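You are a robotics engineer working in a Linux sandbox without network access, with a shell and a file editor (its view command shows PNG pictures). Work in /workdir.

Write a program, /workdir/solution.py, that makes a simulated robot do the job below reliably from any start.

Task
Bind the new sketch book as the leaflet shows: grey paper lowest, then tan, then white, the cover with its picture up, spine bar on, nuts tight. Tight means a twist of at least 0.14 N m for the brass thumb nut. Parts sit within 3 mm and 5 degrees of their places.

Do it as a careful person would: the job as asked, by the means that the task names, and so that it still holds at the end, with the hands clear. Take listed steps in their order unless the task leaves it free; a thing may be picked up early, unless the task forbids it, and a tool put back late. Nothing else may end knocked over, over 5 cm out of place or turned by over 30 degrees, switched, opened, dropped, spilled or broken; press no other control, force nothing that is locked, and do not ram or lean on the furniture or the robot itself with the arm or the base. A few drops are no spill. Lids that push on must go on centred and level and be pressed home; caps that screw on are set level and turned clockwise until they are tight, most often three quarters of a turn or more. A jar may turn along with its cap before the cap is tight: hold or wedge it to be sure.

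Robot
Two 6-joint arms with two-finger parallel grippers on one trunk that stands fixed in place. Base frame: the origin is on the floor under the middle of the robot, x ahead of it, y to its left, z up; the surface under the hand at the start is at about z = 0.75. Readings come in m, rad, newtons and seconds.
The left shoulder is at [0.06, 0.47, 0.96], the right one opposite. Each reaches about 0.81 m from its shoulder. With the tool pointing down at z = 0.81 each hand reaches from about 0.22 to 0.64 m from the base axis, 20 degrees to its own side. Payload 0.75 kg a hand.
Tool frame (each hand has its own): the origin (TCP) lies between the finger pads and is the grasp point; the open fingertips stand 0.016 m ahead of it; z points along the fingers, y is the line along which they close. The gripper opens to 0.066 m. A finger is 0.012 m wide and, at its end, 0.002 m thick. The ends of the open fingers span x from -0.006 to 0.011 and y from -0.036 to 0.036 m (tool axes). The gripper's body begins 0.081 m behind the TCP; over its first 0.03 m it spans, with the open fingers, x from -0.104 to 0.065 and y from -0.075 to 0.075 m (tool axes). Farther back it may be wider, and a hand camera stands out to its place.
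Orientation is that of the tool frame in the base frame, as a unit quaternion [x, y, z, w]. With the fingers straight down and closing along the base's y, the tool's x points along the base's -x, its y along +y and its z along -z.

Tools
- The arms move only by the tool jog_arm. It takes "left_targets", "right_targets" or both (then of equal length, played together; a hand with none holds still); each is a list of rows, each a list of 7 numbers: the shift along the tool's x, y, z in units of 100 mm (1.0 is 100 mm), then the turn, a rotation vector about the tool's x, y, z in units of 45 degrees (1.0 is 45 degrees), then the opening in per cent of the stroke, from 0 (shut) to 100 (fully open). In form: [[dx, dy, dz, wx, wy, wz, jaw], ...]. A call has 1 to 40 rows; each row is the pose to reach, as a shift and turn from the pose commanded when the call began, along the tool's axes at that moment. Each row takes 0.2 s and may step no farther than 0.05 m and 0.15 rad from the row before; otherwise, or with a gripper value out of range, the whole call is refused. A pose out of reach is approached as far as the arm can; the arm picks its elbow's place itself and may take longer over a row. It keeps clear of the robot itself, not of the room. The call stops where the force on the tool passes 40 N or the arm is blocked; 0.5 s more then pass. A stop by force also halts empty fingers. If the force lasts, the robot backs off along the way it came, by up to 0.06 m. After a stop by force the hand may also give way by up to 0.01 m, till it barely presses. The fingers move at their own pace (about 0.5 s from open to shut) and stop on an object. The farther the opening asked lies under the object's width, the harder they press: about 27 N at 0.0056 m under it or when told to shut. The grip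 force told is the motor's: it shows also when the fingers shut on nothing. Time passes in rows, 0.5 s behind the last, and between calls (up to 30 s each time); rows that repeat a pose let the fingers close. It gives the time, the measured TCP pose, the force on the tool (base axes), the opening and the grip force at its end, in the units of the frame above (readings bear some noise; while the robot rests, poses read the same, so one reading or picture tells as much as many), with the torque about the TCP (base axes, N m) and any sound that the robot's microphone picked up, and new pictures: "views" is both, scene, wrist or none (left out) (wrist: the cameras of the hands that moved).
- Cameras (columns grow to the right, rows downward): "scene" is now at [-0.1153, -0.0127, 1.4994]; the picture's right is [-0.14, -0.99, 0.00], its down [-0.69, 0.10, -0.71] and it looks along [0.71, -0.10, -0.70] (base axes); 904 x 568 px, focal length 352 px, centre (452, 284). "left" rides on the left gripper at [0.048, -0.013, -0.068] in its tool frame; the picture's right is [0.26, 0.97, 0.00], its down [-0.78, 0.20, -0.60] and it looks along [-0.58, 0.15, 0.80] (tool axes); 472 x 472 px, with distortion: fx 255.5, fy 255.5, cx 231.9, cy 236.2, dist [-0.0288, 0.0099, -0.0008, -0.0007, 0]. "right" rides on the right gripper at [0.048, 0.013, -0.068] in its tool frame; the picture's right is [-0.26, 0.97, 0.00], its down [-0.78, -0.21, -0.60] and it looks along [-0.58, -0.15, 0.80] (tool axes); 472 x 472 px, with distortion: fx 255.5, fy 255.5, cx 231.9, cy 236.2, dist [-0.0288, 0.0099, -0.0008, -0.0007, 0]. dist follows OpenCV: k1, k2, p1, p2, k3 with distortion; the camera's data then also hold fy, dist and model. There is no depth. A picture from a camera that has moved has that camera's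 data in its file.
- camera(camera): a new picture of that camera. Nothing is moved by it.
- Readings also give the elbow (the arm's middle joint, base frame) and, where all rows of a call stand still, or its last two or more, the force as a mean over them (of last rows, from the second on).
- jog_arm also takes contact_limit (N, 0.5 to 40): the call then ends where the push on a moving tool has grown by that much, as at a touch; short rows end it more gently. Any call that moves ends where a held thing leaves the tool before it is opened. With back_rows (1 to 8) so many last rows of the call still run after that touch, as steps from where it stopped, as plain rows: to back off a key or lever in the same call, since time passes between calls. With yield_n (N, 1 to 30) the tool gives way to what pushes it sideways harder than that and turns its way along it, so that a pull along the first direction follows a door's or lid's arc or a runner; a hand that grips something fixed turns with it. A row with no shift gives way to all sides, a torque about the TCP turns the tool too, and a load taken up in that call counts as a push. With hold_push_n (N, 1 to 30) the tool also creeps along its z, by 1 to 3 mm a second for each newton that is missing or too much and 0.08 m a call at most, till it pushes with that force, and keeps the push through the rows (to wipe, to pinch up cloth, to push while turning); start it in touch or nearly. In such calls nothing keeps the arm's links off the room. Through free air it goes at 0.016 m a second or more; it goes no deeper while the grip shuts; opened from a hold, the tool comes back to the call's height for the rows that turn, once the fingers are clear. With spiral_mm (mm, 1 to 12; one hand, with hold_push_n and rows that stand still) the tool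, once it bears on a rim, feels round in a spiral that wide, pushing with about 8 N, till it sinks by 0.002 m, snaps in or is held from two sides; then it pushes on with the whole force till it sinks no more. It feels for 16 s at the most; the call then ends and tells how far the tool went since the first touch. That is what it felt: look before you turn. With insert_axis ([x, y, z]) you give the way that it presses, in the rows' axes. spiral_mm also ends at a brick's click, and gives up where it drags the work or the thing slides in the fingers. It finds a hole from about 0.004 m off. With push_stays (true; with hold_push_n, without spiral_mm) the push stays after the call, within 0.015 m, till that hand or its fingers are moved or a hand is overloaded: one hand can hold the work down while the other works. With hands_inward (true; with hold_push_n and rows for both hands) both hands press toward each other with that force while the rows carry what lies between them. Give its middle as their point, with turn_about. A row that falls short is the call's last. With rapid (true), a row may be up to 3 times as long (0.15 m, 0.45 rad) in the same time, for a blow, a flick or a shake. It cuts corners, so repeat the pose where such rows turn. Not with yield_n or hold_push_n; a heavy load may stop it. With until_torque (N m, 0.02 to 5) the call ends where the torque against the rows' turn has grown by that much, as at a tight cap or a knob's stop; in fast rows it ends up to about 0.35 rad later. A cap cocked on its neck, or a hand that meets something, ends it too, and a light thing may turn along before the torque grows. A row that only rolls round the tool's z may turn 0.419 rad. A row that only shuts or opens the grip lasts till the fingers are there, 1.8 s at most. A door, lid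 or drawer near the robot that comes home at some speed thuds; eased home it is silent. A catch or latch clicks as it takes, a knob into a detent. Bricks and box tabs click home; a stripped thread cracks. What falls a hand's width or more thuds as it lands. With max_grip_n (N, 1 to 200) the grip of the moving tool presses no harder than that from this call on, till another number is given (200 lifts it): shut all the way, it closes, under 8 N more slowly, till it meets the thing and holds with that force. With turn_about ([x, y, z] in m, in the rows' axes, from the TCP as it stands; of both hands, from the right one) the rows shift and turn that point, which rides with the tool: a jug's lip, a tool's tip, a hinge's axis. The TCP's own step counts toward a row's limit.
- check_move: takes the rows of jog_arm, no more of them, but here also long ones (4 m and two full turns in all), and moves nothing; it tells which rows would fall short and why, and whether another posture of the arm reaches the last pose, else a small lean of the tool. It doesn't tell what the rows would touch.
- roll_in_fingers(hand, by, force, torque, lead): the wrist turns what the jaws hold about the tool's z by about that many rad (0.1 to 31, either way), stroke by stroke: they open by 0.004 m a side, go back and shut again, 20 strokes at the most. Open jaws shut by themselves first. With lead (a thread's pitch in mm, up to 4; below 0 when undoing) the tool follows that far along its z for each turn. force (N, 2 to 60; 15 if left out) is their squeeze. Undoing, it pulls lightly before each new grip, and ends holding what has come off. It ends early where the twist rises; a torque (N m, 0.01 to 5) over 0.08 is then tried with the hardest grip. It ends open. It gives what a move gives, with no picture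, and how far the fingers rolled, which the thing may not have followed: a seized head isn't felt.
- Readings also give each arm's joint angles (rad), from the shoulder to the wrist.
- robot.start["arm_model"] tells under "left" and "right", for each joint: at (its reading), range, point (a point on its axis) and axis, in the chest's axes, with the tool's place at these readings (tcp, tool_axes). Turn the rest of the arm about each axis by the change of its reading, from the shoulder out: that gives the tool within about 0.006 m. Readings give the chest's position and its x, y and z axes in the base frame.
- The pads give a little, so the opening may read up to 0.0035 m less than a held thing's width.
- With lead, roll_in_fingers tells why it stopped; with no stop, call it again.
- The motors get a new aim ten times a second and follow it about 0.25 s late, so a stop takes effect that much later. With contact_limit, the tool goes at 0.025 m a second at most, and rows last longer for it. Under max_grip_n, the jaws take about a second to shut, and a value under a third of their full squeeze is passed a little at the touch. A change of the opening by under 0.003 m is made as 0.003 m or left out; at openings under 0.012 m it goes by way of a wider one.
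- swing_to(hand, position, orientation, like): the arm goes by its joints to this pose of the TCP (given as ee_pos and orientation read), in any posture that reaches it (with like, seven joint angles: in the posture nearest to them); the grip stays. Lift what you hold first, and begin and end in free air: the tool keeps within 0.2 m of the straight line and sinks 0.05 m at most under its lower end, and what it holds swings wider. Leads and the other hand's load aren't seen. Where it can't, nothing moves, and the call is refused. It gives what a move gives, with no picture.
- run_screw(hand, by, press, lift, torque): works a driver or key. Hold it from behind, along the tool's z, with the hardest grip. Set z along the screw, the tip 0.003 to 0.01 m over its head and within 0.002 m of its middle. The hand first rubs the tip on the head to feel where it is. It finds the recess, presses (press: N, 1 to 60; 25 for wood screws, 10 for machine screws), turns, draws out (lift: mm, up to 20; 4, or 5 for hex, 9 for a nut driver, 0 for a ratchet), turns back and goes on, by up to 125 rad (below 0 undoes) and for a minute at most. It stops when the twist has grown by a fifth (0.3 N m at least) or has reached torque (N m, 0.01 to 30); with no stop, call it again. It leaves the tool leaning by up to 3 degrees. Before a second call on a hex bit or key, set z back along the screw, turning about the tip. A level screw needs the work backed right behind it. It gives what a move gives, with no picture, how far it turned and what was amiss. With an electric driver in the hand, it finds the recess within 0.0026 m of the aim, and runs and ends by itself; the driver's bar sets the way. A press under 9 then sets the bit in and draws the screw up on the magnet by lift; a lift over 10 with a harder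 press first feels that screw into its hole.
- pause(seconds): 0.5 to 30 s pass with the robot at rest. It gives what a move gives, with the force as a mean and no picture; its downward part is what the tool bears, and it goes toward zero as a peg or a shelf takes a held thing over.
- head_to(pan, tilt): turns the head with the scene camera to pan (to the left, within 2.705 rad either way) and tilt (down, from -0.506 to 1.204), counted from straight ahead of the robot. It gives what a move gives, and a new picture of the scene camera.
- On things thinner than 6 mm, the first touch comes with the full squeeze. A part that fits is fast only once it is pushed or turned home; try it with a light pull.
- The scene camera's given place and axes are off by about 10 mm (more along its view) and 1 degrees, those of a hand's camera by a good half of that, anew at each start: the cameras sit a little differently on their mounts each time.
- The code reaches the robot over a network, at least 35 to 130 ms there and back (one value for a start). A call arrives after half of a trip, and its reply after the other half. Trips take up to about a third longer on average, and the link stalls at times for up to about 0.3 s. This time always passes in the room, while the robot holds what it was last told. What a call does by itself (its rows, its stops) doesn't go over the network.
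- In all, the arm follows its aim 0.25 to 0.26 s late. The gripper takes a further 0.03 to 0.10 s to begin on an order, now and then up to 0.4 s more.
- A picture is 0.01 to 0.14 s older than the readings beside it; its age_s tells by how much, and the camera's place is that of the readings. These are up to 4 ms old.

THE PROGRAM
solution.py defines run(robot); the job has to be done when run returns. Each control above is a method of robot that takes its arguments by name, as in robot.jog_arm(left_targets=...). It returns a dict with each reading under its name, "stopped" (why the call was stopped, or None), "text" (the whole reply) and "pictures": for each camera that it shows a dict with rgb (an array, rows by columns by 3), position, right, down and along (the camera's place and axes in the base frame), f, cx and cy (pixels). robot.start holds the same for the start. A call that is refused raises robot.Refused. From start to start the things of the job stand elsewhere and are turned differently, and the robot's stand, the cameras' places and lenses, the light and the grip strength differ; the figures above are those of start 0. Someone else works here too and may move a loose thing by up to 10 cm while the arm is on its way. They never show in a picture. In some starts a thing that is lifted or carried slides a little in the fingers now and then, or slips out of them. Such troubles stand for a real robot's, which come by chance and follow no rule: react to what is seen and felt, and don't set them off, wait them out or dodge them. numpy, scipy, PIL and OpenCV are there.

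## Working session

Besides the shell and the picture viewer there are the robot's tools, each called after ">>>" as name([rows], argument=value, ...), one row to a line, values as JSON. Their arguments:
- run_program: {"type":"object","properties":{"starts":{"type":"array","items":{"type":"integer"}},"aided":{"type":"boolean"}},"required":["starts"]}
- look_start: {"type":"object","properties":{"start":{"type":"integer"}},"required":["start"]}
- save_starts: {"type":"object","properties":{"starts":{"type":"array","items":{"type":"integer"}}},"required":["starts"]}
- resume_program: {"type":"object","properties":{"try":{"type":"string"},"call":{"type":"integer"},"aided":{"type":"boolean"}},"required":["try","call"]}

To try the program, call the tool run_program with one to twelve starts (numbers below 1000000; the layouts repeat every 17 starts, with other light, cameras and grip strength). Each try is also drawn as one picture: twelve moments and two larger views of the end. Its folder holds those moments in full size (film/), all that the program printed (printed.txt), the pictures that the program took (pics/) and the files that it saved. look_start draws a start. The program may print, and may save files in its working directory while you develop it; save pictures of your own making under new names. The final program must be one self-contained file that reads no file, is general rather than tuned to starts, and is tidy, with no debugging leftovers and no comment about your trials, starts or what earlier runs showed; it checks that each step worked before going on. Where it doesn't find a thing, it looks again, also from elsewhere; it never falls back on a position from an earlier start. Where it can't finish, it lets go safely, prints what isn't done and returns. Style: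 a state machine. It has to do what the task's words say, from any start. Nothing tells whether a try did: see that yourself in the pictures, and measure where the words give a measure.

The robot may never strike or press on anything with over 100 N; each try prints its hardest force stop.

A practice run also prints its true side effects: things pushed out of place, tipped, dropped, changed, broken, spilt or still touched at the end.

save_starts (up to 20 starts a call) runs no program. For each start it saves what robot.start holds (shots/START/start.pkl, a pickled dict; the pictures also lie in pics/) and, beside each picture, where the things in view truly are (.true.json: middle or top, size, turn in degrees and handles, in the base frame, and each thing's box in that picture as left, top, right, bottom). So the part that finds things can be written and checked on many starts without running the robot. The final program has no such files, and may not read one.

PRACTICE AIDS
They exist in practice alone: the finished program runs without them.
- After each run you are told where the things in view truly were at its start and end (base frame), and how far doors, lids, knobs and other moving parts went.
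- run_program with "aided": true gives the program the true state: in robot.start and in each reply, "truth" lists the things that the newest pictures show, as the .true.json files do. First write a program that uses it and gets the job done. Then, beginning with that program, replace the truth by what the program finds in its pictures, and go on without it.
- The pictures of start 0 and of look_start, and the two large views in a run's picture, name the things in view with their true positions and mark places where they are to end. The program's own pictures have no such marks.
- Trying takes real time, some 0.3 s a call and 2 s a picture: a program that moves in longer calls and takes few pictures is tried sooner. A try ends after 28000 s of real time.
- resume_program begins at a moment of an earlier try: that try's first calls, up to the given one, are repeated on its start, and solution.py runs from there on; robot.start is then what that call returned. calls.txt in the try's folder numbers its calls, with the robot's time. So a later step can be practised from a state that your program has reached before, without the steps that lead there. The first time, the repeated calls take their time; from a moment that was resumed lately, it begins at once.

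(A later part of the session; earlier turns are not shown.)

```bash
cd /workdir && cat src/e_hand.py
```

```text
# ------------------------------------------------------------------ the arms

UPPER_ARM, FOREARM, WRIST = np.array([0.05955, 0, 0.3]), 0.3, 0.1998
LOW = np.array([-3.0, -1.78, 0.06, -3.0, -1.80, -3.0])
HIGH = np.array([3.0, 1.20, 3.05, 3.0, 2.15, 3.0])
ADAPTATION = np.array([0.3, 0.5, 0.5, 0.2, 0.2, 0.2])
REACH = 0.588      # from the shoulder to the wrist, short of the stretched arm
STROKE = 0.066
DOWN = turned(Y, 180)
WRIST_DOWN = np.array([0, 0, 1.5, 0, 1.5, 0])            # the posture for work from above
WRIST_UP = np.array([0.8, 0, 2.5, 1.0, -0.6, -0.6])      # the right arm's posture with a plate


class Trouble(Exception):
    """A step didn't work."""


def forward(q):
    """The tool's pose from the shoulder."""
    upper = rot(Z * q[0]) @ rot(Y * q[1])
    fore = upper @ rot(Y * q[2])
    R = fore @ rot(Z * q[3]) @ rot(Y * q[4]) @ rot(Z * q[5])
    return pose(upper @ UPPER_ARM + fore[:, 2] * FOREARM + R[:, 2] * WRIST, R)


def backward(T, near):
    """The joint angles for a pose from the shoulder, elbow up, or None."""
    w = T[:3, 3] - T[:3, 2] * WRIST
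    upper, kink = norm(UPPER_ARM), math.atan2(UPPER_ARM[0], UPPER_ARM[2])
    cosine = (w @ w - upper ** 2 - FOREARM ** 2) / (2 * upper * FOREARM)
    if abs(cosine) > 0.995:
        return None
    bend = math.acos(cosine)
    waist = math.atan2(w[1], w[0])
    lift = (math.atan2(norm(w[:2]), w[2]) - kink
            - math.atan2(FOREARM * math.sin(bend), upper + FOREARM * cosine))
    M = (rot(Z * waist) @ rot(Y * (lift + bend + kink))).T @ T[:3, :3]
    both = [np.array([waist, lift, bend + kink, math.atan2(s * M[1, 2], s * M[0, 2]),
                      s * math.acos(np.clip(M[2, 2], -1, 1)), math.atan2(s * M[2, 1], -s * M[2, 0])])
            for s in (1, -1)]
    return min(both, key=lambda q: np.abs(q - near)[:5].sum())


def loads(q):
    """Lever arms of the arm's weight at the shoulder, the elbow and the wrist."""
    wrist = forward(q)[:2, 2] @ [math.cos(q[0]), math.sin(q[0])]
    elbow = 0.3 * math.sin(q[1] + q[2]) + 0.06 * wrist
    return np.array([0.474 * math.sin(q[1] + 0.196) + elbow, elbow, wrist])


def dead_band(q):
    """By how much a resting joint's command exceeds its reading: the middle and half the width."""
    shoulder, elbow, _ = loads(q)
    return (np.array([0, -0.037 * shoulder - 0.003, -0.017 * elbow, 0, 0, 0]),
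            np.array([0.0025, 0.005 + 0.024 * abs(shoulder), 0.003 + 0.008 * abs(elbow), 0.002, 0.003, 0.003]))


def between(A, B, step, turn):
    """Poses along the straight way from A to B, without A."""
    twist = to_twist(inv(A) @ B)
    n = max(1, math.ceil(max(norm(twist[:3]) / step, norm(twist[3:]) / turn)))
    return [A @ from_twist(twist * k / n) for k in range(1, n + 1)]


class Link:
    """The robot with its newest readings."""

    def __init__(self, robot):
        self.robot, self.now = robot, dict(robot.start)

    def call(self, name, **arguments):
        try:
            reply = getattr(self.robot, name)(**arguments)
        except self.robot.Refused as refusal:
            raise Trouble(f"{name} was refused: {refusal}")
        self.now.update(reply)
        return reply

    def view(self, camera):
        return View(self.call("camera", camera=camera)["pictures"][camera])


class Hand:
    """One arm. It is moved in the board's frame and learns its own errors from its camera.

    The errors are a Kalman filter's state: the joints' offsets, their sag, the
    board's place and the camera's seat.
    """
    JOINTS, SAG, BOARD, SEAT = slice(0, 6), slice(6, 9), slice(9, 15), slice(15, 21)

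    def __init__(self, link, side):
        self.link, self.side = link, side
        s = 1 if side == "left" else -1
        self.signs = np.array([-s, 1, 1, -s, 1, -s])
        self.shoulder = shifted(0.06, 0.47 * s, 0.96)
        along, right = np.array([-0.5764, 0.153 * s, 0.8027]), np.array([0.2562 * s, 0.9666, 0])
        self.seat = pose((0.0476, -0.0127 * s, -0.068), upright(np.c_[right, np.cross(along, right), along]))
        self.opening = self.width       # what the fingers are told with every move
        self.forget_command()
        self.start_afresh()

    def start_afresh(self):
        self.board, self.errors = np.eye(4), np.zeros(21)
        self.doubt = np.diag(np.r_[np.array([0.5, 0.7, 0.7, 1.2, 1.2, 3.5, 0.5, 0.5, 0.3]) * DEG,
                                   0.015, 0.015, 0.003, np.array([0.15, 0.15, 1.2]) * DEG,
                                   0.004, 0.004, 0.006, np.full(3, 0.35 * DEG)] ** 2)

    # ---- where it is

    @property
    def angles(self):
        return np.array(self.link.now[self.side + "_joint angles"])[[0, 1, 3, 4, 5, 6]] * self.signs

    @property
    def width(self):
        return self.link.now[self.side + "_grip_width"]

    @property
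    def jaw(self):
        return float(np.clip(self.opening / STROKE * 100, 0, 100))

    def holds(self, width, within=0.003):
        return self.link.now[self.side + "_finger_force"] > 3 and abs(self.width + 0.0007 - width) < min(within, width * 0.6)

    @property
    def twist(self):
        """The torque with which the tool turns something clockwise."""
        return -self.tool[:3, 2] @ self.link.now[self.side + "_torque"]

    def bent(self, q, errors):
        return errors[self.JOINTS] + np.insert(errors[self.SAG] * loads(q), [0, 2, 3], 0)

    def root(self, errors):
        return inv(self.board @ from_twist(errors[self.BOARD])) @ self.shoulder

    def tool_at(self, q, errors):
        return self.root(errors) @ forward(q + self.bent(q, errors))

    @property
    def tool(self):
        return self.tool_at(self.angles, self.errors)

    @property
    def mount(self):
        return self.seat @ from_twist(self.errors[self.SEAT])

    @property
    def camera(self):
        return self.tool @ self.mount

    def solve(self, T, near=WRIST_DOWN, roll=None):
        """The readings at which the tool truly has the pose T (but for its roll, if given), or None."""
        q = backward(inv(self.root(self.errors)) @ T, near)
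        if q is None:
            return None
        q = q - self.bent(q, self.errors)
        q[5] = (q[5] + math.pi) % (2 * math.pi) - math.pi if roll is None else roll
        return q if (q > LOW).all() and (q < HIGH).all() else None

    def stretch(self, T):
        """How far the wrist is from the shoulder with the tool at T."""
        return norm(T[:3, 3] - T[:3, 2] * WRIST - self.root(self.errors)[:3, 3])

    def within_reach(self, T):
        """The pose T, leaning back towards the shoulder as far as the arm needs."""
        axis = unit(np.cross(T[:3, 3] - self.root(self.errors)[:3, 3], Z))
        leaning = (pose(T[:3, 3], rot(axis * degrees * DEG) @ T[:3, :3]) for degrees in range(45))
        return next((U for U in leaning if self.stretch(U) < REACH), T)

    def outwards(self, place):
        """The heading from the shoulder to a place, in degrees."""
        x, y = place[:2] - self.root(self.errors)[:2, 3]
        return math.atan2(y, x) / DEG

    def fits(self, T, obstacles, width, room=0.0015):
        """Whether the arm reaches T from above and the hand has room there."""
        q = self.solve(T)
        if self.stretch(T) > REACH or q is None or np.minimum(q - LOW, HIGH - q)[3:].min() < 0.3:
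            return False
        points = apply(T, hand_skin(width))
        return all(solid.distance(points).min() > room for solid in obstacles)

    # ---- what it sees

    def look(self):
        view = self.link.view(self.side)
        view.pose = self.camera
        for finger in placed(inv(self.mount), Finger.pair(self.width)):
            corners = finger.corners[:, :2] / np.maximum(finger.corners[:, 2:], 0.004) * view.focal + view.centre
            tip = corners[:2].mean(0)
            outline = np.vstack([corners, tip + 4 * (corners[[2, 5]] - tip)])
            cv2.fillConvexPoly(view.mask, cv2.convexHull(outline.astype(np.int32)), 1)
        view.mask = cv2.dilate(view.mask, np.ones((9, 9), np.uint8))
        return view

    def _slopes(self, predict):
        T = predict(self.errors)
        return T, np.array([to_twist(inv(T) @ predict(self.errors + 1e-5 * e)) / 1e-5 for e in np.eye(21)]).T

    def _learn(self, view, model, others, predict, samples, least):
        """Locates a model whose pose in the camera's frame depends on the errors, and updates these."""
        guess, J = self._slopes(predict)
        noise = spread(0.0003, 0.05) ** 2
        fit = locate(view, model, others, guess, np.linalg.cholesky(2 * J @ self.doubt @ J.T + 5 * noise), samples)
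        if fit.share < least or fit.count < 40:
            return None
        before, information = self.errors.copy(), fit.information @ inv(np.eye(6) + noise @ fit.information)
        for _ in range(2):
            T, J = self._slopes(predict)
            doubt = inv(inv(self.doubt) + J.T @ information @ J)
            miss = to_twist(inv(T) @ fit.place) + J @ (self.errors - before)
            self.errors = before + doubt @ J.T @ information @ miss
        self.doubt = doubt
        return fit

    def learn_seat(self, view, scenery):
        """Finds the camera's seat from the fingers' edges."""
        mask, view.mask = view.mask, np.zeros_like(view.mask)
        fit = self._learn(view, Finger.pair(self.width), placed(inv(view.pose), scenery),
                          lambda errors: inv(self.seat @ from_twist(errors[self.SEAT])), 3000, 0.6)
        view.mask = mask
        return fit is not None

    def learn_place(self, view, model, scenery, samples=600):
        """Finds the hand's true pose from a picture of things whose place on the board is known."""
        q, camera, doubt = self.angles, view.pose, self.doubt.copy()

        def predict(errors):
            return inv(self.tool_at(q, errors) @ self.seat @ from_twist(errors[self.SEAT])) @ camera

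        for samples, least in ((samples, 0.4), (4000, 0.55)):
            fit = self._learn(view, placed(inv(camera), model), placed(inv(camera), scenery), predict, samples, least)
            if fit:
                view.pose = camera @ inv(fit.place)
                return True
            self.doubt_board(0.01)
        self.doubt = doubt
        return False

    def doubt_board(self, shift):
        """Allows for the loose board having been pushed."""
        self.doubt[self.BOARD, self.BOARD] += np.diag([shift, shift, 0, 0, 0, 2 * shift]) ** 2

    # ---- how it moves

    def play(self, commands):
        """Sends joint commands as rows. Returns why the move was stopped, or None."""
        path = [self.command]
        for q in commands:
            for n in itertools.count(1):
                leg = np.linspace(path[-1], q, n + 1)
                steps = np.array([to_twist(inv(forward(a)) @ forward(b)) for a, b in zip(leg, leg[1:])])
                if max(norm(steps[:, :3], axis=1).max() / 0.045, norm(steps[:, 3:], axis=1).max() / 0.135,
                       np.abs(leg[1] - leg[0]).max() / 0.2) <= 1:
                    break
            path += list(leg[1:])
        for first in range(1, len(path), 40):
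            chunk, back = path[first:first + 40], inv(forward(self.command))
            rows = [[*map(float, to_twist(back @ forward(q)) * np.repeat([10, 4 / math.pi], 3)), self.jaw]
                    for q in chunk]
            stopped = self.link.call("jog_arm", **{self.side + "_targets": rows})["stopped"]
            self.doubt[self.JOINTS, self.JOINTS] += np.diag(np.minimum(np.abs(chunk[-1] - self.command), 0.1) * 0.02) ** 2
            self.command = chunk[-1]
            if stopped:
                self.forget_command()
                return stopped
        return None

    def forget_command(self):
        """Reckons the robot's command anew from the readings, after the robot has changed it by itself."""
        self.command = self.angles + dead_band(self.angles)[0]
        self.long_moves = 0
        self.slack = np.zeros((2, 6))      # what each joint needs beyond its dead band, going down and going up

    def drive(self, path):
        """Goes through joint angles, with each command set beyond the joint's friction."""
        travel = np.ptp([self.angles, *path], axis=0)
        self.slack *= np.exp(-travel / 0.3)
        commands, last, lead, way = [], self.angles, self.command - self.angles, np.zeros(6, int)
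        for q in path:
            moves = np.abs(q - last) > 0.0014
            way = np.where(moves, np.sign(q - last), way).astype(int)
            middle, half = dead_band(q)
            lead = np.where(way == 0, lead, middle + way * half + np.where(way > 0, *self.slack[::-1]))
            last = np.where(moves, q, last)
            commands.append(last + lead)
        stopped = self.play(commands)
        if stopped:
            return stopped
        short = (last - self.angles) * (way != 0)
        if np.abs(short).max() > 0.1:
            self.forget_command()
        elif travel.max() > 0.15:
            self.long_moves += 1
            drift = short * max(0.15, 1 / (self.long_moves + 0.3))
            self.command, short = self.command - drift, short - drift
        self.slack = np.clip(self.slack + short * np.where([way < 0, way > 0], ADAPTATION, 0.2), -0.015, 0.015)
        return None

    def plan(self, poses, step, whole=True):
        path = [self.angles]
        for here, goal in zip([self.tool, *poses], poses):
            for T in between(here, goal, step, step * 3.3):
                q = self.solve(T, path[-1])
                if q is None and whole:
                    raise Trouble(f"the {self.side} hand can't reach {np.round(T[:3, 3], 3)}")
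                path += [] if q is None else [q]
        return path[1:]

    def swing(self, T):
        """Moves the tool straight to T, while the last joint takes the way that its range leaves."""
        here, path, end = self.tool, [self.angles], self.solve(T)
        if end is None:
            raise Trouble(f"the {self.side} hand can't reach {np.round(T[:3, 3], 3)}")
        bend = unit(np.cross(here[:3, 2], T[:3, 2])) * math.acos(np.clip(here[:3, 2] @ T[:3, 2], -1, 1))
        way = T[:3, 3] - here[:3, 3]
        n = math.ceil(max(norm(way) / 0.035, (norm(bend) + abs(end[5] - path[0][5])) / 0.12, 1))
        for s in np.arange(1, n + 1) / n:
            U = pose(here[:3, 3] + s * way, rot(s * bend) @ here[:3, :3])
            q = self.solve(U, WRIST_DOWN, (1 - s) * path[0][5] + s * end[5])
            path += [] if q is None else [q]
        self.go(path[1:])

    def go(self, path):
        stopped = self.drive(path)
        if stopped:
            raise Trouble(f"the {self.side} arm was stopped: {stopped}")

    def move(self, *poses, step=0.035):
        """Moves the tool along straight lines through poses."""
        self.go(self.plan(poses, step))

    def withdraw(self, *poses, step=0.02):
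        """As move, but only as far as the arm reaches."""
        self.go(self.plan(poses, step, whole=False))

    def settle(self, T, within=0.001, tries=3):
        """Corrects the pose until the tool is at T."""
        for _ in range(tries):
            miss = to_twist(inv(self.tool) @ T)
            if norm(miss[:3]) < within and norm(miss[3:]) < 8 * within:
                return
            self.move(T, step=0.01)

    def lower(self, T, within, tries=4):
        """Comes down to T and corrects the pose sideways, but never upwards."""
        for _ in range(tries):
            self.move(shifted(z=np.clip(self.tool[2, 3] - T[2, 3], -0.002, 0)) @ T, step=0.008)
            miss = (self.tool - T)[:3, 3]
            if norm(miss[:2]) < within and -0.004 < miss[2] < 0.002:
                return

    def hold_height(self):
        """Commands the shoulder to near the middle of its friction, so that the hand creeps neither up nor down."""
        command, (middle, half) = self.command.copy(), dead_band(self.angles)
        command[1] = self.angles[1] + middle[1] + 0.45 * half[1]
        self.play([command])

    def roll(self, angle, step=0.4):
        """Turns the last joint alone."""
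        n = math.ceil(abs(angle) / step)
        rows = [[0, 0, 0, 0, 0, float(angle * k / n * 4 / math.pi), self.jaw] for k in range(1, n + 1)]
        self.command = self.command + [0, 0, 0, 0, 0, angle]
        if self.link.call("jog_arm", **{self.side + "_targets": rows})["stopped"]:
            self.forget_command()

    def grip(self, opening, rows=3):
        self.opening = opening
        self.play([self.command] * rows)
```

```bash
cd /workdir && cat src/f_search.py src/d_model.py
```

```text
# ------------------------------------------------------------------ searching

def brassiness(rgb):
    """About 0.25 for brass and under 0.1 for wood, whatever the brightness."""
    return (rgb[..., 1] - rgb[..., 2]) / (rgb.sum(-1) + 15)


def matt_colours(view, pixels):
    """Red, green and blue at a grid of pixels, with the lamp's white reflections on brass painted over."""
    rgb = view.rgb.astype(np.float32)
    brass = brassiness(rgb) > 0.15
    _, labels, boxes, _ = cv2.connectedComponentsWithStats(((rgb[..., 0] > 235) & (rgb[..., 1] > 215)).astype(np.uint8))
    for k in np.flatnonzero((boxes[:, 4] > 20) & (boxes[:, 4] < 6000)):
        glare = labels == k
        if brass[cv2.dilate(glare.astype(np.uint8), np.ones((7, 7))) > glare].mean() > 0.15:
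            rgb[glare] = BRASS
    return cv2.remap(cv2.GaussianBlur(rgb, (0, 0), 1), pixels.astype(np.float32), None, cv2.INTER_LINEAR)


class Plan:
    """The work area as a picture shows it, redrawn from above at some height over whatever lies there."""
    CELL = 0.003
    PLACES = np.stack(np.meshgrid(np.arange(-0.21, 0.30, CELL), np.arange(-0.15, 0.52, CELL), indexing="ij"), -1)

    def __init__(self, view, scenery, height):
        z = np.maximum(ground([solid for solid in scenery if solid is not LEAFLET], self.PLACES), TABLE_Z)
        self.points = np.dstack([self.PLACES, z.reshape(self.PLACES.shape[:2]) + height])
        seen = apply(inv(view.pose), self.points)
        pixels = view.project(seen)
        self.shown = view.shows(pixels) & (seen[..., 2] > 0.02)
        depth, behind, _ = cast(placed(inv(view.pose), scenery), seen[self.shown], Z)
        rgb = matt_colours(view, pixels)
        wood = rgb[self.shown][(behind == WOOD).all(1)]
        self.shown[self.shown] = depth > 1
        self.rgb = rgb * (WOOD / np.median(wood, 0) if len(wood) > 100 else 1)

    def tint(self, weights, low, high):
        """From 0 to 1 as a mix of red, green and blue grows from low to high, whatever the brightness."""
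        return np.clip((self.rgb @ weights / (self.rgb.sum(2) + 15) - low) / (high - low), 0, 1) * self.shown

    def match(self, likeness, length, width, degrees=0):
        """How well a patch of this size, with nothing alike around it, fits at each cell."""
        reach = np.arange(-30, 31) * self.CELL
        local = np.stack(np.meshgrid(reach, reach, indexing="ij"), -1) @ turned(Z, degrees)[:2, :2]
        beyond = (np.abs(local) - [length / 2, width / 2]).max(2)
        inside, around = beyond < 0, (beyond > 0.006) & (beyond < 0.015)
        return cv2.filter2D(likeness, -1, inside / inside.sum() - around / around.sum(), borderType=cv2.BORDER_CONSTANT)


def spot_nuts(view, scenery):
    """Where a picture shows brass things of a nut's size."""
    plan = Plan(view, scenery, 0.007)
    brass = plan.tint([0, 1, -1], 0.11, 0.19)
    count, labels = cv2.connectedComponents((plan.match(brass, 0.016, 0.016) > 0.55).astype(np.uint8))
    spots = [plan.points[labels == k].mean(0) for k in range(1, count)]
    return [np.average(plan.points, (0, 1), (brass * (norm(plan.PLACES - p[:2], axis=2) < 0.018))[..., None].repeat(3, 2))
            for p in spots]


def spot_bar(view, scenery):
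    """The bar's pose as a picture shows it, or None."""
    plan = Plan(view, scenery, 0.008)
    on_jig = np.abs(plan.points[..., 2] - 0.0375) < 0.0125
    walnut = plan.tint([1, -1, 0], 0.055, 0.09) * (plan.rgb.sum(2) < 0.8 * sum(WOOD)) * ~on_jig
    ways = range(-90, 90, 6)
    scores = np.array([plan.match(walnut, *BAR.size[:2], degrees) for degrees in ways])
    way, *cell = np.unravel_index(scores.argmax(), scores.shape)
    if scores.max() < 0.4:
        return None
    guess = shifted(*plan.PLACES[tuple(cell)]) @ turned(Z, ways[way])
    under = ground(scenery, apply(guess, np.outer(np.linspace(-0.06, 0.06, 25), X))[:, :2]).max()
    fit = find(view, [BAR.solid], scenery, shifted(z=under) @ guess, spread([0.008, 0.005, 0.002], [1, 2, 3]), 2000)
    return fit.place if fit.share > 0.5 else None


def find_nut(view, scenery, guess, doubt=0.002, degrees=0, samples=0):
    """Fits a nut that may have shifted and turned on what it lies on."""
    sigma = adjoint(pose(R=guess[:3, :3].T)) @ spread([doubt, doubt, 0.0007], [0, 0, degrees])
    return find(view, NUT, scenery, guess, sigma, samples, 3)


def shows_hole(view, T):
    """Whether the underside of a nut at T is dark in its middle."""
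    a = np.arange(0, 2 * math.pi, 0.5)
    middle, ring = (view.colours(view.project(apply(inv(view.pose) @ T, np.c_[r * np.cos(a), r * np.sin(a), 0 * a - 0.006])))
                    for r in (0.001, 0.005))
    return np.median(middle[:, 0]) < 0.72 * np.percentile(ring[:, 0], 30)


def resting_nut(sights, scenery):
    """A nut's pose from two sights of it, each a picture and a spot; None where they disagree."""
    eyes = np.array([view.pose[:3, 3] for view, _ in sights])
    rays = unit(np.array([spot for _, spot in sights]) - eyes)
    nearest = eyes + np.linalg.lstsq((rays * [[1], [-1]]).T, eyes[1] - eyes[0], rcond=None)[0][:, None] * rays
    middle = nearest.mean(0)
    floors = ground(scenery, middle[:2] + 0.004 * np.array([[0, 0], [1, 0], [-1, 0], [0, 1], [0, -1]]))
    floor = floors[np.abs(middle[2] - 0.008 - floors).argmin()]
    if norm(nearest[0] - nearest[1]) > 0.005 or abs(middle[2] - 0.008 - floor) > 0.012:
        return None
    options = []
    for tilt, height in NUT_RESTS.items():
        starts = eyes + rays * (floor + height - eyes[:, 2:]) / rays[:, 2:]
        for way in range(0, 360, 30) if tilt % 180 else [0]:
            fits = [find_nut(view, scenery, shifted(*p) @ turned(Z, way) @ turned(Y, tilt), 0.002, 10 * bool(tilt % 180))
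                    for (view, _), p in zip(sights, starts)]
            merit = np.mean([fit.merit for fit in fits]) + 0.03 * (tilt == 0)
            if tilt == 180:
                merit += 0.3 * np.mean([shows_hole(view, fit.place) for (view, _), fit in zip(sights, fits)]) - 0.1
            options.append((merit, pose(np.mean([fit.place[:3, 3] for fit in fits], 0),
                                        upright(sum(fit.place[:3, :3] for fit in fits)))))
    merit, T = max(options, key=lambda option: option[0])
    say('rest', {t: round(max(m for m, U in options if abs(lean(U) - t) < 3), 2) for t in NUT_RESTS}, (T[:3, 3] * 1000).round(1), T[:3, 2].round(2), 'tri', (middle * 1000).round(1))
    return T if merit > 0.45 else None


def read_rack(view, scenery):
    """Which plate stands in which slot, by the colours of their near edges: name -> pose. None if that isn't plain."""
    colours = []
    for y in SLOTS_Y:
        fit, part = max(((find(view, [part.solid], scenery, part.in_rack(y), RACK_PLAY, 300), part) for part in PLATES),
                        key=lambda pair: pair[0].merit)
        edge = np.linspace([-part.size[0] / 2, -0.16, part.size[2] / 2], [-part.size[0] / 2, -0.04, part.size[2] / 2], 30)
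        pixels = view.project(apply(inv(view.pose) @ fit.place, edge))
        if fit.share < 0.3 or view.shows(pixels).sum() < 5:
            return None
        colours.append(np.median(view.colours(pixels)[view.shows(pixels)], 0))
        say('slot', part.name, round(fit.share, 2), colours[-1].round(), view.shows(pixels).sum())
    brightness, _, yellow = np.array(colours).T
    tan = np.argmax(yellow / (brightness + 30))
    cover, grey, white = (slot for slot in np.argsort(brightness) if slot != tan)
    if brightness[white] < 1.15 * brightness[grey] or brightness[grey] < 1.3 * brightness[cover]:
        return None
    return {part.name: part.in_rack(SLOTS_Y[slot]) for part, slot in zip(PLATES, (grey, tan, white, cover))}


def shows_picture(view, cover):
    """Whether the cover at a pose has its light picture on the side that is seen."""
    grid = np.stack(np.meshgrid(np.linspace(-0.025, 0.025, 7), np.linspace(-0.004, 0.004, 3), [0.003]), -1).reshape(-1, 3)
    picture, margin = (np.median(view.colours(view.project(apply(inv(view.pose) @ cover @ shifted(y=y), grid)))[:, 0])
                       for y in (-0.06, -0.025))
    say('picture', picture, margin)
    return picture > 1.5 * margin


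def nut_on_post(view, scenery, guess, doubt):
    """The pose of an upright nut near a guess; None if none shows there."""
    fit = find(view, NUT, scenery, guess, spread([doubt, doubt, 0.002], 0), 600, 3)
    a = np.arange(0, 2 * math.pi, 0.3)
    top = apply(inv(view.pose) @ fit.place, np.c_[0.007 * np.cos(a), 0.007 * np.sin(a), 0 * a + 0.006])
    brass = np.median(brassiness(matt_colours(view, view.project(top[None]))))
    say('  post', tw(inv(guess) @ fit.place), round(fit.share, 2), round(brass, 3))
    return fit.place if fit.share > 0.3 and brass > 0.12 else None


# ------------------------------------------------------------------ the kit
# The board's frame: origin on the board's top under the middle of the jig,
# x away from the robot, y towards the posts, z up.

WOOD, BEECH, WALNUT = (165, 148, 112), (160, 122, 88), (120, 82, 65)
DARK, BRASS, RUBBER = (50, 50, 56), (150, 115, 30), (45, 45, 45)

TABLE_Z, BACK_Z, WALL_Z, TIP_Z = -0.012, 0.027, 0.0315, 0.060
POST_X, POST_Y, POST_R, HOLE_R = (-0.047, 0.0, 0.047), 0.081, 0.0024, 0.0033
RACK_X, RACK_Z, SLOTS_Y = -0.010, 0.005, (-0.205, -0.250, -0.2935, -0.340)
RACK_PLAY = spread([0.002, 0.002, 0.003], [1, 0.7, 0.7])

BOARD = [
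    block((-0.170, 0.350), (-0.385, 0.315), (TABLE_Z, 0), WOOD),
    block((-0.0762, 0.0762), (-0.0494, 0.1033), (0, 0.024), BEECH),
    block((-0.0763, 0.0763), (0.0955, 0.1037), (0.024, WALL_Z), BEECH),
    *(block((s * 0.0685, s * 0.0763), (-0.048, 0.1037), (0.024, WALL_Z), BEECH) for s in (-1, 1)),
    *(block((x - 0.005, x + 0.005), (0.150, 0.200), (0, 0.010), BEECH) for x in (-0.034, 0.014)),
]
TABLE = block((-0.20, 0.60), (-1.2, 0.6), (-0.04, TABLE_Z), (155, 162, 165))
LEAFLET = Solid(shifted(0.155, -0.035) @ turned(Y, 23.5) @ shifted(0.001, 0, 0.145), (0.002, 0.42, 0.29), (195, 195, 198))
SURROUNDINGS = [
    TABLE, LEAFLET,
    *(block((x - 0.0067, x + 0.0067), (-0.3535, -0.1915), (0, 0.031), WALNUT) for x in (-0.0335, 0.0135)),
    # the jig's inner faces lie in shadow
    block((-0.0684, 0.0684), (0.0952, 0.0954), (0.024, WALL_Z), DARK),
    *(block((s * 0.0682, s * 0.0684), (-0.048, 0.0954), (0.024, WALL_Z), DARK) for s in (-1, 1)),
    block((-0.0684, 0.0684), (-0.048, 0.0954), (0.024, 0.0242), DARK),
]
BACK_COVER = block((-0.0675, 0.0675), (-0.095, 0.095), (0.024, BACK_Z), DARK)


def posts(low, high, places=POST_X):
    return [Solid(shifted(x, POST_Y, (low + high) / 2), (2 * POST_R, 2 * POST_R, high - low), BRASS, True)
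            for x in places]


@dataclass
class Part:
    """A flat part with three holes. Its frame: origin under the middle hole, z up, x along the holes."""
    name: str
    size: tuple
    colour: tuple
    hole_y: float              # of the holes, from the part's middle
    grip_y: float = 0          # of the fingers on a plate, from its holes

    @property
    def solid(self):
        holes = tuple((x, self.hole_y, HOLE_R) for x in POST_X)
        return Solid(shifted(0, -self.hole_y, self.size[2] / 2), self.size, self.colour, holes=holes)

    @property
    def hold(self):
        """The tool's pose on a plate: by its faces, at the edge that is nearest to the robot."""
        way = rot(Z * -63 * DEG) @ Y
        return pose((0.016 - self.size[0] / 2, self.grip_y, self.size[2] / 2), np.c_[np.cross(Z, way), Z, way])

    def in_rack(self, slot_y):
        above_foot = self.size[1] / 2 - self.hole_y
        return shifted(RACK_X, slot_y - self.size[2] / 2, RACK_Z + above_foot) @ turned(X, -90)


GREY = Part("grey paper", (0.131, 0.186, 0.005), (130, 132, 140), 0.079, -0.125)
TAN = Part("tan paper", (0.131, 0.186, 0.005), (170, 138, 88), 0.079, -0.125)
WHITE = Part("white paper", (0.131, 0.186, 0.005), (195, 195, 193), 0.079, -0.125)
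COVER = Part("front cover", (0.135, 0.190, 0.003), DARK, 0.081, -0.140)
BAR = Part("spine bar", (0.135, 0.024, 0.008), WALNUT, 0.0)
PICTURE = block((-0.0357, 0.0357), (-0.1435, -0.0434), (0.003, 0.0034), (190, 200, 210))    # in the cover's frame
PLATES = (GREY, TAN, WHITE, COVER)
PARTS = (*PLATES, BAR)

# The nut's frame: origin in its middle, z towards its closed top.
NUT = [Solid(shifted(z=0.0021), (0.0198, 0.0198, 0.0076), BRASS, True, ((0, 0, 0.0094),)),
       Solid(shifted(z=-0.00385), (0.0128, 0.0128, 0.0043), BRASS, True, ((0, 0, 0.0028),))]
NUT_RESTS = {0: 0.006, 40: 0.009, 85: 0.010, 180: 0.006}    # how a nut can lie: its lean -> height of its middle


class Finger:
    """One finger in the tool's frame, as a convex solid with three edges that show well."""
    CORNERS = np.array([[0.0092, 0, 0.016], [-0.0006, 0, 0.016], [-0.0189, 0.0049, -0.035],
                        [0.0092, 0.002, 0.016], [0.0149, 0.0139, -0.012], [0.0200, 0.0246, -0.037],
                        [0.0200, 0.0051, -0.037], [-0.0189, 0.0246, -0.035]])
    round, colour = False, RUBBER

    def __init__(self, corners):
        self.corners = corners

    @classmethod
    def pair(cls, width):
        return [cls((cls.CORNERS + [0, width / 2, 0]) * [1, side, 1]) for side in (-1, 1)]

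    def at(self, T):
        return Finger(apply(T, self.corners))

    def hit(self, rays):
        planes = ConvexHull(self.corners).equations
        towards = rays @ planes[:, :3].T + 1e-12
        reach = -planes[:, 3] / towards
        depth = np.where(towards < 0, reach, 0).max(1)
        depth[depth > np.where(towards > 0, reach, np.inf).min(1)] = np.inf
        return depth, np.zeros_like(rays)

    def outline(self, eye, step=0.0005):
        points, ways = [], []
        for a, b in self.corners[[[0, 1], [1, 2], [3, 4]]]:
            s = np.arange(2 * step, norm(b - a) - 2 * step, step)
            points.append(a + s[:, None] * unit(b - a))
            ways.append(np.tile(unit(b - a) * step, (len(s), 1)))
        return np.vstack(points), np.vstack(ways), np.zeros(sum(map(len, points)), bool)


@functools.cache
def hand_skin(width):
    """Points on the outside of the fingers, the camera, the gripper's body and the wrist, in the tool's frame."""
    share = np.linspace(0, 1, 12)[:, None]
    points = [a + share * (b - a) for finger in Finger.pair(width) for a, b in itertools.combinations(finger.corners, 2)]
    for x, y, z in (((-0.025, 0.025), width / 2 + 0.03, (-0.055, -0.045)), ((-0.03, 0.03), width / 2 + 0.04, (-0.081, -0.06)),
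                    ((0.03, 0.065), 0.03, (-0.111, -0.057)), ((-0.04, 0.04), 0.075, (-0.111, -0.081)),
                    ((-0.104, 0), 0.04, (-0.17, -0.081)), ((-0.04, 0.04), 0.04, (-0.24, -0.111))):
        axes = [np.linspace(low, high, 2 + int((high - low) / 0.012)) for low, high in (x, (-y, y), z)]
        points.append(np.stack(np.meshgrid(*axes), -1).reshape(-1, 3))
    return np.vstack(points)
```

```bash
cd /workdir && cat src/a_geo.py src/c_vision.py
```

```text
import functools
import itertools
import math
from collections import Counter
from dataclasses import dataclass, field

import cv2
import numpy as np
from scipy.spatial import ConvexHull
from scipy.spatial.transform import Rotation

# ---------------------------------------------------------------- geometry
# Poses are 4 x 4 matrices. A twist is [shift, rotation vector].

X, Y, Z = np.eye(3)
DEG = math.pi / 180
inv = np.linalg.inv
norm = np.linalg.norm


def pose(p=(0, 0, 0), R=np.eye(3)):
    T = np.eye(4)
    T[:3, :3], T[:3, 3] = R, p
    return T


def rot(v):
    return Rotation.from_rotvec(np.array(v, float)).as_matrix()


def rotvec(R):
    return Rotation.from_matrix(R[:3, :3]).as_rotvec()


def turned(axis, degrees):
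    return pose(R=rot(np.asarray(axis) * degrees * DEG))


def shifted(x=0.0, y=0.0, z=0.0):
    return pose((x, y, z))


def from_twist(v):
    return pose(v[:3], rot(v[3:]))


def to_twist(T):
    return np.r_[T[:3, 3], rotvec(T)]


def apply(T, points):
    return np.asarray(points) @ T[:3, :3].T + T[:3, 3]


def unit(v):
    return v / (norm(v, axis=-1, keepdims=True) + 1e-12)


def upright(R):
    """The rotation nearest to a matrix."""
    U, _, V = np.linalg.svd(R)
    return U @ V


def heading(T):
    """Degrees by which a pose is turned about the vertical."""
    return math.atan2(T[1, 0], T[0, 0]) / DEG


def lean(T):
    """Degrees between a pose's z and the vertical."""
    return math.acos(np.clip(T[2, 2], -1, 1)) / DEG


def level(T, z=None):
    """A pose without its lean."""
    return shifted(T[0, 3], T[1, 3], T[2, 3] if z is None else z) @ turned(Z, heading(T))


def spread(shift, degrees):
    """Standard deviations of a twist, as the columns of a matrix."""
    sigma = np.r_[np.ones(3) * shift, np.ones(3) * degrees * DEG]
    return np.diag(sigma)[:, sigma > 0]


def adjoint(T):
    """Carries a twist from the frame T into the frame that T is given in."""
    A = np.zeros((6, 6))
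    A[:3, :3] = A[3:, 3:] = T[:3, :3]
    A[:3, 3:] = np.cross(T[:3, 3], T[:3, :3].T).T
    return A


# ------------------------------------------------------------------ vision
# Things are found by fitting the edges of their models to a picture.

OPPONENT = np.array([[1 / 3, 1 / 3, 1 / 3], [2.0, -2.0, 0], [0.6, 0.6, -1.2]], np.float32)
SHADING = np.array([45, 8, 8])      # how much of a step in these three may be due to light alone


@dataclass
class Solid:
    """A box, or a cylinder along its z, with round holes along its z."""
    place: np.ndarray
    size: tuple
    colour: tuple
    round: bool = False
    holes: tuple = ()

    def at(self, T):
        return Solid(T @ self.place, self.size, self.colour, self.round, self.holes)

    def hit(self, rays):
        """Depth at which rays from the origin meet the solid, and the face's normal."""
        R, half = self.place[:3, :3], np.array(self.size) / 2
        eye, d = -self.place[:3, 3] @ R, rays @ R + 1e-12
        a, b = (-half - eye) / d, (half - eye) / d
        enter, leave = np.minimum(a, b), np.maximum(a, b)
        if self.round:
            dd, de = (d[:, :2] ** 2).sum(1), d[:, :2] @ eye[:2]
            square = de ** 2 - dd * (eye[:2] @ eye[:2] - half[0] ** 2)
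            root = np.sqrt(np.abs(square)) * np.sign(square)
            enter[:, :2], leave[:, :2] = ((-de - root) / dd)[:, None], ((-de + root) / dd)[:, None]
        depth = enter.max(1)
        depth[(depth > leave.min(1)) | (depth < 0)] = np.inf
        return depth, R.T[enter.argmax(1)]

    def distance(self, points):
        """How far points lie outside the solid's box."""
        beyond = np.abs(apply(inv(self.place), points)) - np.array(self.size) / 2
        return norm(np.maximum(beyond, 0), axis=1) + np.minimum(beyond.max(1), 0)

    def lowest(self):
        """The height of a cylinder's lowest point."""
        return self.place[2, 3] - (self.size[0] * norm(self.place[2, :2]) + self.size[2] * abs(self.place[2, 2])) / 2

    def outline(self, eye, step=0.0007):
        """Points along the edges that an eye may see, their directions, and which are rims of holes."""
        half = np.array(self.size) / 2
        eye = apply(inv(self.place), eye)
        lines, rings = [], [(x, y, math.copysign(half[2], eye[2]), r, True) for x, y, r in self.holes]
        if self.round:
            rings += [(0, 0, z, half[0], False) for z in (-half[2], half[2])]
            wide = math.acos(min(1, half[0] / (norm(eye[:2]) + 1e-9)))
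            for a in math.atan2(eye[1], eye[0]) + np.array([-wide, wide]):
                lines.append((half * [math.cos(a), math.sin(a), 0], 2))
        else:
            for k in range(3):
                for signs in ((1, 1), (1, -1), (-1, 1), (-1, -1)):
                    middle = half * np.insert(signs, k, 0)
                    if ((eye - middle) * middle > 0).any():
                        lines.append((middle, k))
        points, ways, rims = [], [], []
        for middle, k in lines:
            s = np.arange(step - half[k], half[k], step)
            points.append(middle + s[:, None] * np.eye(3)[k])
            ways.append(np.tile(np.eye(3)[k] * step, (len(s), 1)))
            rims.append(np.zeros(len(s), bool))
        for x, y, z, r, rim in rings:
            a = np.arange(0, 2 * math.pi, step / r)
            points.append(np.c_[x + r * np.cos(a), y + r * np.sin(a), 0 * a + z])
            ways.append(np.c_[-np.sin(a), np.cos(a), 0 * a] * step)
            rims.append(np.full(len(a), rim))
        if not points:
            return np.zeros((0, 3)), np.zeros((0, 3)), np.zeros(0, bool)
        return apply(self.place, np.vstack(points)), np.vstack(ways) @ self.place[:3, :3].T, np.concatenate(rims)


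def block(x, y, z, colour):
    """An upright box between pairs of limits."""
    limits = np.array([x, y, z], float)
    return Solid(pose(limits.mean(1)), tuple(np.abs(limits[:, 1] - limits[:, 0])), colour)


def placed(T, solids):
    return [s.at(T) for s in solids]


def cast(solids, rays, up):
    """Depth, colour and light for rays from the origin. Side faces get less light."""
    depth, light = np.full(len(rays), np.inf), np.ones(len(rays))
    colour = np.full((len(rays), 3), np.nan)
    for solid in solids:
        d, normal = solid.hit(rays)
        near = d < depth
        depth[near], colour[near], light[near] = d[near], solid.colour, 0.8 + 0.2 * np.abs(normal[near] @ up)
    return depth, colour, light


def ground(solids, places):
    """The height of the highest solid at each place (x, y); -inf where there is none."""
    places = np.reshape(places, (-1, 2))
    rays = np.c_[places / 1000, np.full(len(places), -1.0)]
    return 1000 - cast(placed(shifted(z=-1000), solids), rays, Z)[0]


class View:
    """A picture with its lens and the camera's pose. `mask` marks what the hand's own fingers hide."""

    def __init__(self, picture):
        self.rgb = np.asarray(picture["rgb"])
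        self.focal = np.array([picture["f"], picture.get("fy", picture["f"])])
        self.centre = np.array([picture["cx"], picture["cy"]], float)
        self.dist = np.array(picture.get("dist", np.zeros(5)), float)
        self.pose = pose(picture["position"], upright(np.c_[picture["right"], picture["down"], picture["along"]]))
        self.mask = np.zeros(self.rgb.shape[:2], np.uint8)
        self._blurred = {}

    def project(self, points):
        z = np.maximum(points[..., 2], 1e-4)
        x, y = points[..., 0] / z, points[..., 1] / z
        k1, k2, p1, p2, k3 = self.dist
        r = np.minimum(x * x + y * y, 3)
        g = 1 + r * (k1 + r * (k2 + r * k3))
        return np.stack([x * g + 2 * p1 * x * y + p2 * (r + 2 * x * x),
                         y * g + p1 * (r + 2 * y * y) + 2 * p2 * x * y], -1) * self.focal + self.centre

    def rays(self, pixels):
        pixels = np.asarray(pixels, float)
        rays = np.concatenate([(pixels - self.centre) / self.focal, np.ones(pixels.shape[:-1] + (1,))], -1)
        for _ in range(3):
            rays[..., :2] += (pixels - self.project(rays)) / self.focal
        return rays

    def shows(self, pixels, margin=4):
        limit = np.array(self.mask.shape[::-1]) - 1
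        u = np.clip(np.rint(pixels), 0, limit).astype(int)
        return ((pixels > margin) & (pixels < limit - margin)).all(-1) & (self.mask[u[..., 1], u[..., 0]] == 0)

    def colours(self, pixels, blur=0.7):
        """Brightness and two colour differences at pixels."""
        if blur not in self._blurred:
            self._blurred[blur] = cv2.GaussianBlur(self.rgb.astype(np.float32) @ OPPONENT.T, (0, 0), blur)
        grid = pixels.reshape(len(pixels), -1, 2).astype(np.float32)
        values = cv2.remap(self._blurred[blur], grid, None, cv2.INTER_LINEAR, borderMode=cv2.BORDER_REPLICATE)
        return values.reshape(pixels.shape[:-1] + (3,))


class Edges:
    """The edges that a model at T (in the camera's frame) should show among other solids."""

    def __init__(self, view, T, model, others, spacing, reach=1.5):
        self.view = view
        parts = [solid.outline(inv(T)[:3, 3]) for solid in model]
        points, ways, rims = (np.concatenate(column) for column in zip(*parts))
        owner = np.concatenate([np.full(len(part[0]), k) for k, part in enumerate(parts)])
        seen = apply(T, points)
        pixels = view.project(seen)
        along = view.project(apply(T, points + ways)) - pixels
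        inside = view.shows(pixels) & (seen[:, 2] > 0.01)
        dense = np.where(rims | np.array([solid.round for solid in model])[owner], 2.5, 1.0)
        keep = np.flatnonzero(np.diff(np.floor(np.cumsum(norm(along, axis=1) * inside * dense) / spacing), prepend=0))
        seen, pixels, normals = seen[keep], pixels[keep], unit(along[keep]) @ [[0, 1], [-1, 0]]
        rays = np.vstack([seen / seen[:, 2:], view.rays(pixels + reach * normals), view.rays(pixels - reach * normals)])
        depth, colour, light = cast(placed(T, model) + list(others), rays, view.pose[2, :3])
        colour, light = colour.reshape(3, -1, 3), light.reshape(3, -1, 1)
        contrast = (colour[1] * light[1] - colour[2] * light[2]) @ OPPONENT.T
        contrast = np.nan_to_num(contrast - np.clip(contrast, -SHADING, SHADING)) * ~rims[keep, None]
        good = (depth[:len(keep)] > seen[:, 2] - 0.0005) & ((colour[1] != colour[2]).any(1) | rims[keep])
        self.points, self.normals, self.contrast = points[keep][good], normals[good], contrast[good]
        self.owner, self.rims = owner[keep][good], rims[keep][good]
        self.sure = norm(self.contrast, axis=1)
        self.weight = np.where(self.rims, 1.0, np.clip(self.sure / 40, 0.35, 1))

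    def response(self, steps):
        """How far steps in colour across the edges go the way that is expected, if one is."""
        shape = (-1,) + (1,) * (steps.ndim - 2)
        signed, any_way = (steps * unit(self.contrast).reshape(shape + (3,))).sum(-1), 0.7 * norm(steps, axis=-1)
        return np.where(self.sure.reshape(shape) > 12, np.maximum(signed, np.minimum(2 * signed, any_way)), any_way)

    def score(self, T, twists, reach):
        """How well the picture agrees with the model moved by each of many twists."""
        R = T[:3, :3] @ Rotation.from_rotvec(twists[:, 3:]).as_matrix()
        seen = np.einsum("hij,nj->nhi", R, self.points, optimize=True) + apply(T, twists[:, :3])
        pixels = self.view.project(seen.astype(np.float32))
        side = reach * self.normals[:, None]
        steps = self.view.colours(pixels + side, reach / 2) - self.view.colours(pixels - side, reach / 2)
        agreement = np.clip(self.response(steps) / (20 + 0.5 * self.sure[:, None]), -0.5, 1)
        return self.weight @ (agreement * self.view.shows(pixels, 0)) / self.weight.sum()

    def measure(self, T, reach):
        """Where the picture has each edge, within `reach` pixels across it, and how strongly."""
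        pixels = self.view.project(apply(T, self.points))
        offsets = np.arange(-reach - 1, reach + 1.01, 0.5)
        across = pixels[:, None] + offsets[:, None] * self.normals[:, None]
        along = (self.normals @ [[0, 1], [-1, 0]])[:, None] * np.where(self.rims, 0.3, 1.2)[:, None, None]
        profile = sum(self.view.colours(across + k * along) for k in (-1, 0, 1)) / 3
        slope = self.response(profile[:, 2:] - profile[:, :-2])
        a, b, c, offsets = slope[:, :-2], slope[:, 1:-1], slope[:, 2:], offsets[2:-2]
        merit = np.maximum(b, 0) * (b > a) * (b >= c) * np.exp(-0.5 * (offsets / reach) ** 2)
        best = np.arange(len(pixels)), merit.argmax(1)
        offset = offsets[best[1]] + 0.25 * (a - c)[best] / np.minimum((a - 2 * b + c)[best], -1e-6)
        return pixels + offset[:, None] * self.normals, b[best] * (merit[best] > 0)

    def misfit(self, T, found):
        return ((self.view.project(apply(T, self.points)) - found) * self.normals).sum(1)

    def slopes(self, T):
        """Change of each edge's place across itself for a twist in the model's frame."""
        seen = apply(T, self.points)
        base = self.view.project(seen)
        g = np.stack([((self.view.project(seen + 1e-6 * axis) - base) * self.normals).sum(1) / 1e-6
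                      for axis in T[:3, :3].T], 1)
        return np.c_[g, np.cross(self.points, g)]


@dataclass
class Fit:
    place: np.ndarray          # of the model, in the camera's frame
    share: float = 0.0         # of the expected edges that were found
    count: int = 0
    cost: float = 0.0          # squared distance from the guess, in standard deviations
    information: np.ndarray = field(default_factory=lambda: np.zeros((6, 6)))

    @property
    def merit(self):
        return self.share * min(1.0, self.count / 25) - 0.003 * self.cost


def refine(view, model, others, guess, sigma, z, reaches, spacing):
    """Draws the model's edges onto those of the picture. Its pose is guess @ twist(sigma @ z)."""
    fit = Fit(guess)
    for step, reach in enumerate(reaches):
        T = guess @ from_twist(sigma @ z)
        if step % 2 == 0:
            edges = Edges(view, T, model, others, spacing)
            if len(edges.points) < 8:
                return fit, z
        found, strength = edges.measure(T, reach)
        trust = np.clip((strength - 2) / 8, 0, 1)
        for _ in range(3):
            back = np.eye(6)
            back[:3, :3] = rot(sigma[3:] @ z).T
            misfit, slopes = edges.misfit(T, found), edges.slopes(T)
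            weight = trust / (1 + (misfit / (0.4 * reach)) ** 2) ** 2
            J = slopes @ back @ sigma
            z = z - np.linalg.solve(J.T @ (J * weight[:, None]) + np.eye(len(z)), J.T @ (weight * misfit) + z)
            T = guess @ from_twist(sigma @ z)
        good = trust * (np.abs(edges.misfit(T, found)) < 0.9)
        fit = Fit(T, np.average(good, weights=edges.weight), int(good.sum()), z @ z, slopes.T @ (slopes * weight[:, None]))
    return fit, z


def distinct(z, count, apart):
    """The first few of ranked hypotheses that differ from each other."""
    chosen = []
    while len(z) and len(chosen) < count:
        chosen.append(z[0])
        z = z[norm((z - z[0]) @ apart.T, axis=1) > 1]
    return np.array(chosen)


def locate(view, model, others, guess, sigma, samples=1500, spacing=5):
    """Finds a model near a guess of its pose in the camera's frame; sigma spans the doubt about it."""
    rng = np.random.default_rng(0)
    best = np.zeros((1, sigma.shape[1]))
    starts = list(best)
    if samples:
        z = 1.2 * rng.normal(size=(samples, sigma.shape[1]))
        for reach, scatter in ((6, 0.3), (4, 0.15), (3, 0.08), (2, 0.0)):
            T = guess @ from_twist(sigma @ best[0] * (reach < 4))
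            edges = Edges(view, T, model, others, 3 * spacing, min(reach, 3))
            if len(edges.points) < 5:
                break
            score = edges.score(guess, z @ sigma.T, reach) - 0.003 * (z * z).sum(1)
            pixels = np.linalg.qr(edges.slopes(T) @ sigma / math.sqrt(len(edges.points)), mode="r")
            best = distinct(z[np.argsort(-score)], max(10, samples // 200) if scatter else 4, pixels / max(reach, 3))
            z = np.vstack([best, best[rng.integers(len(best), size=samples // 2)]
                           + scatter * rng.normal(size=(samples // 2, sigma.shape[1]))])
        starts += list(best[:4])
    trials = [refine(view, model, others, guess, sigma, z, (5, 4, 3, 2), 2 * spacing) for z in starts]
    z = max(trials, key=lambda trial: trial[0].merit)[1]
    return refine(view, model, others, guess, sigma, z, (3, 2, 2, 2), spacing)[0]


def find(view, model, scenery, guess, sigma, samples=600, spacing=5):
    """As locate, with all poses in the frame that the camera's pose is given in."""
    back = inv(view.pose)
    fit = locate(view, model, placed(back, scenery), back @ guess, sigma, samples, spacing)
    fit.place = view.pose @ fit.place
    return fit
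```

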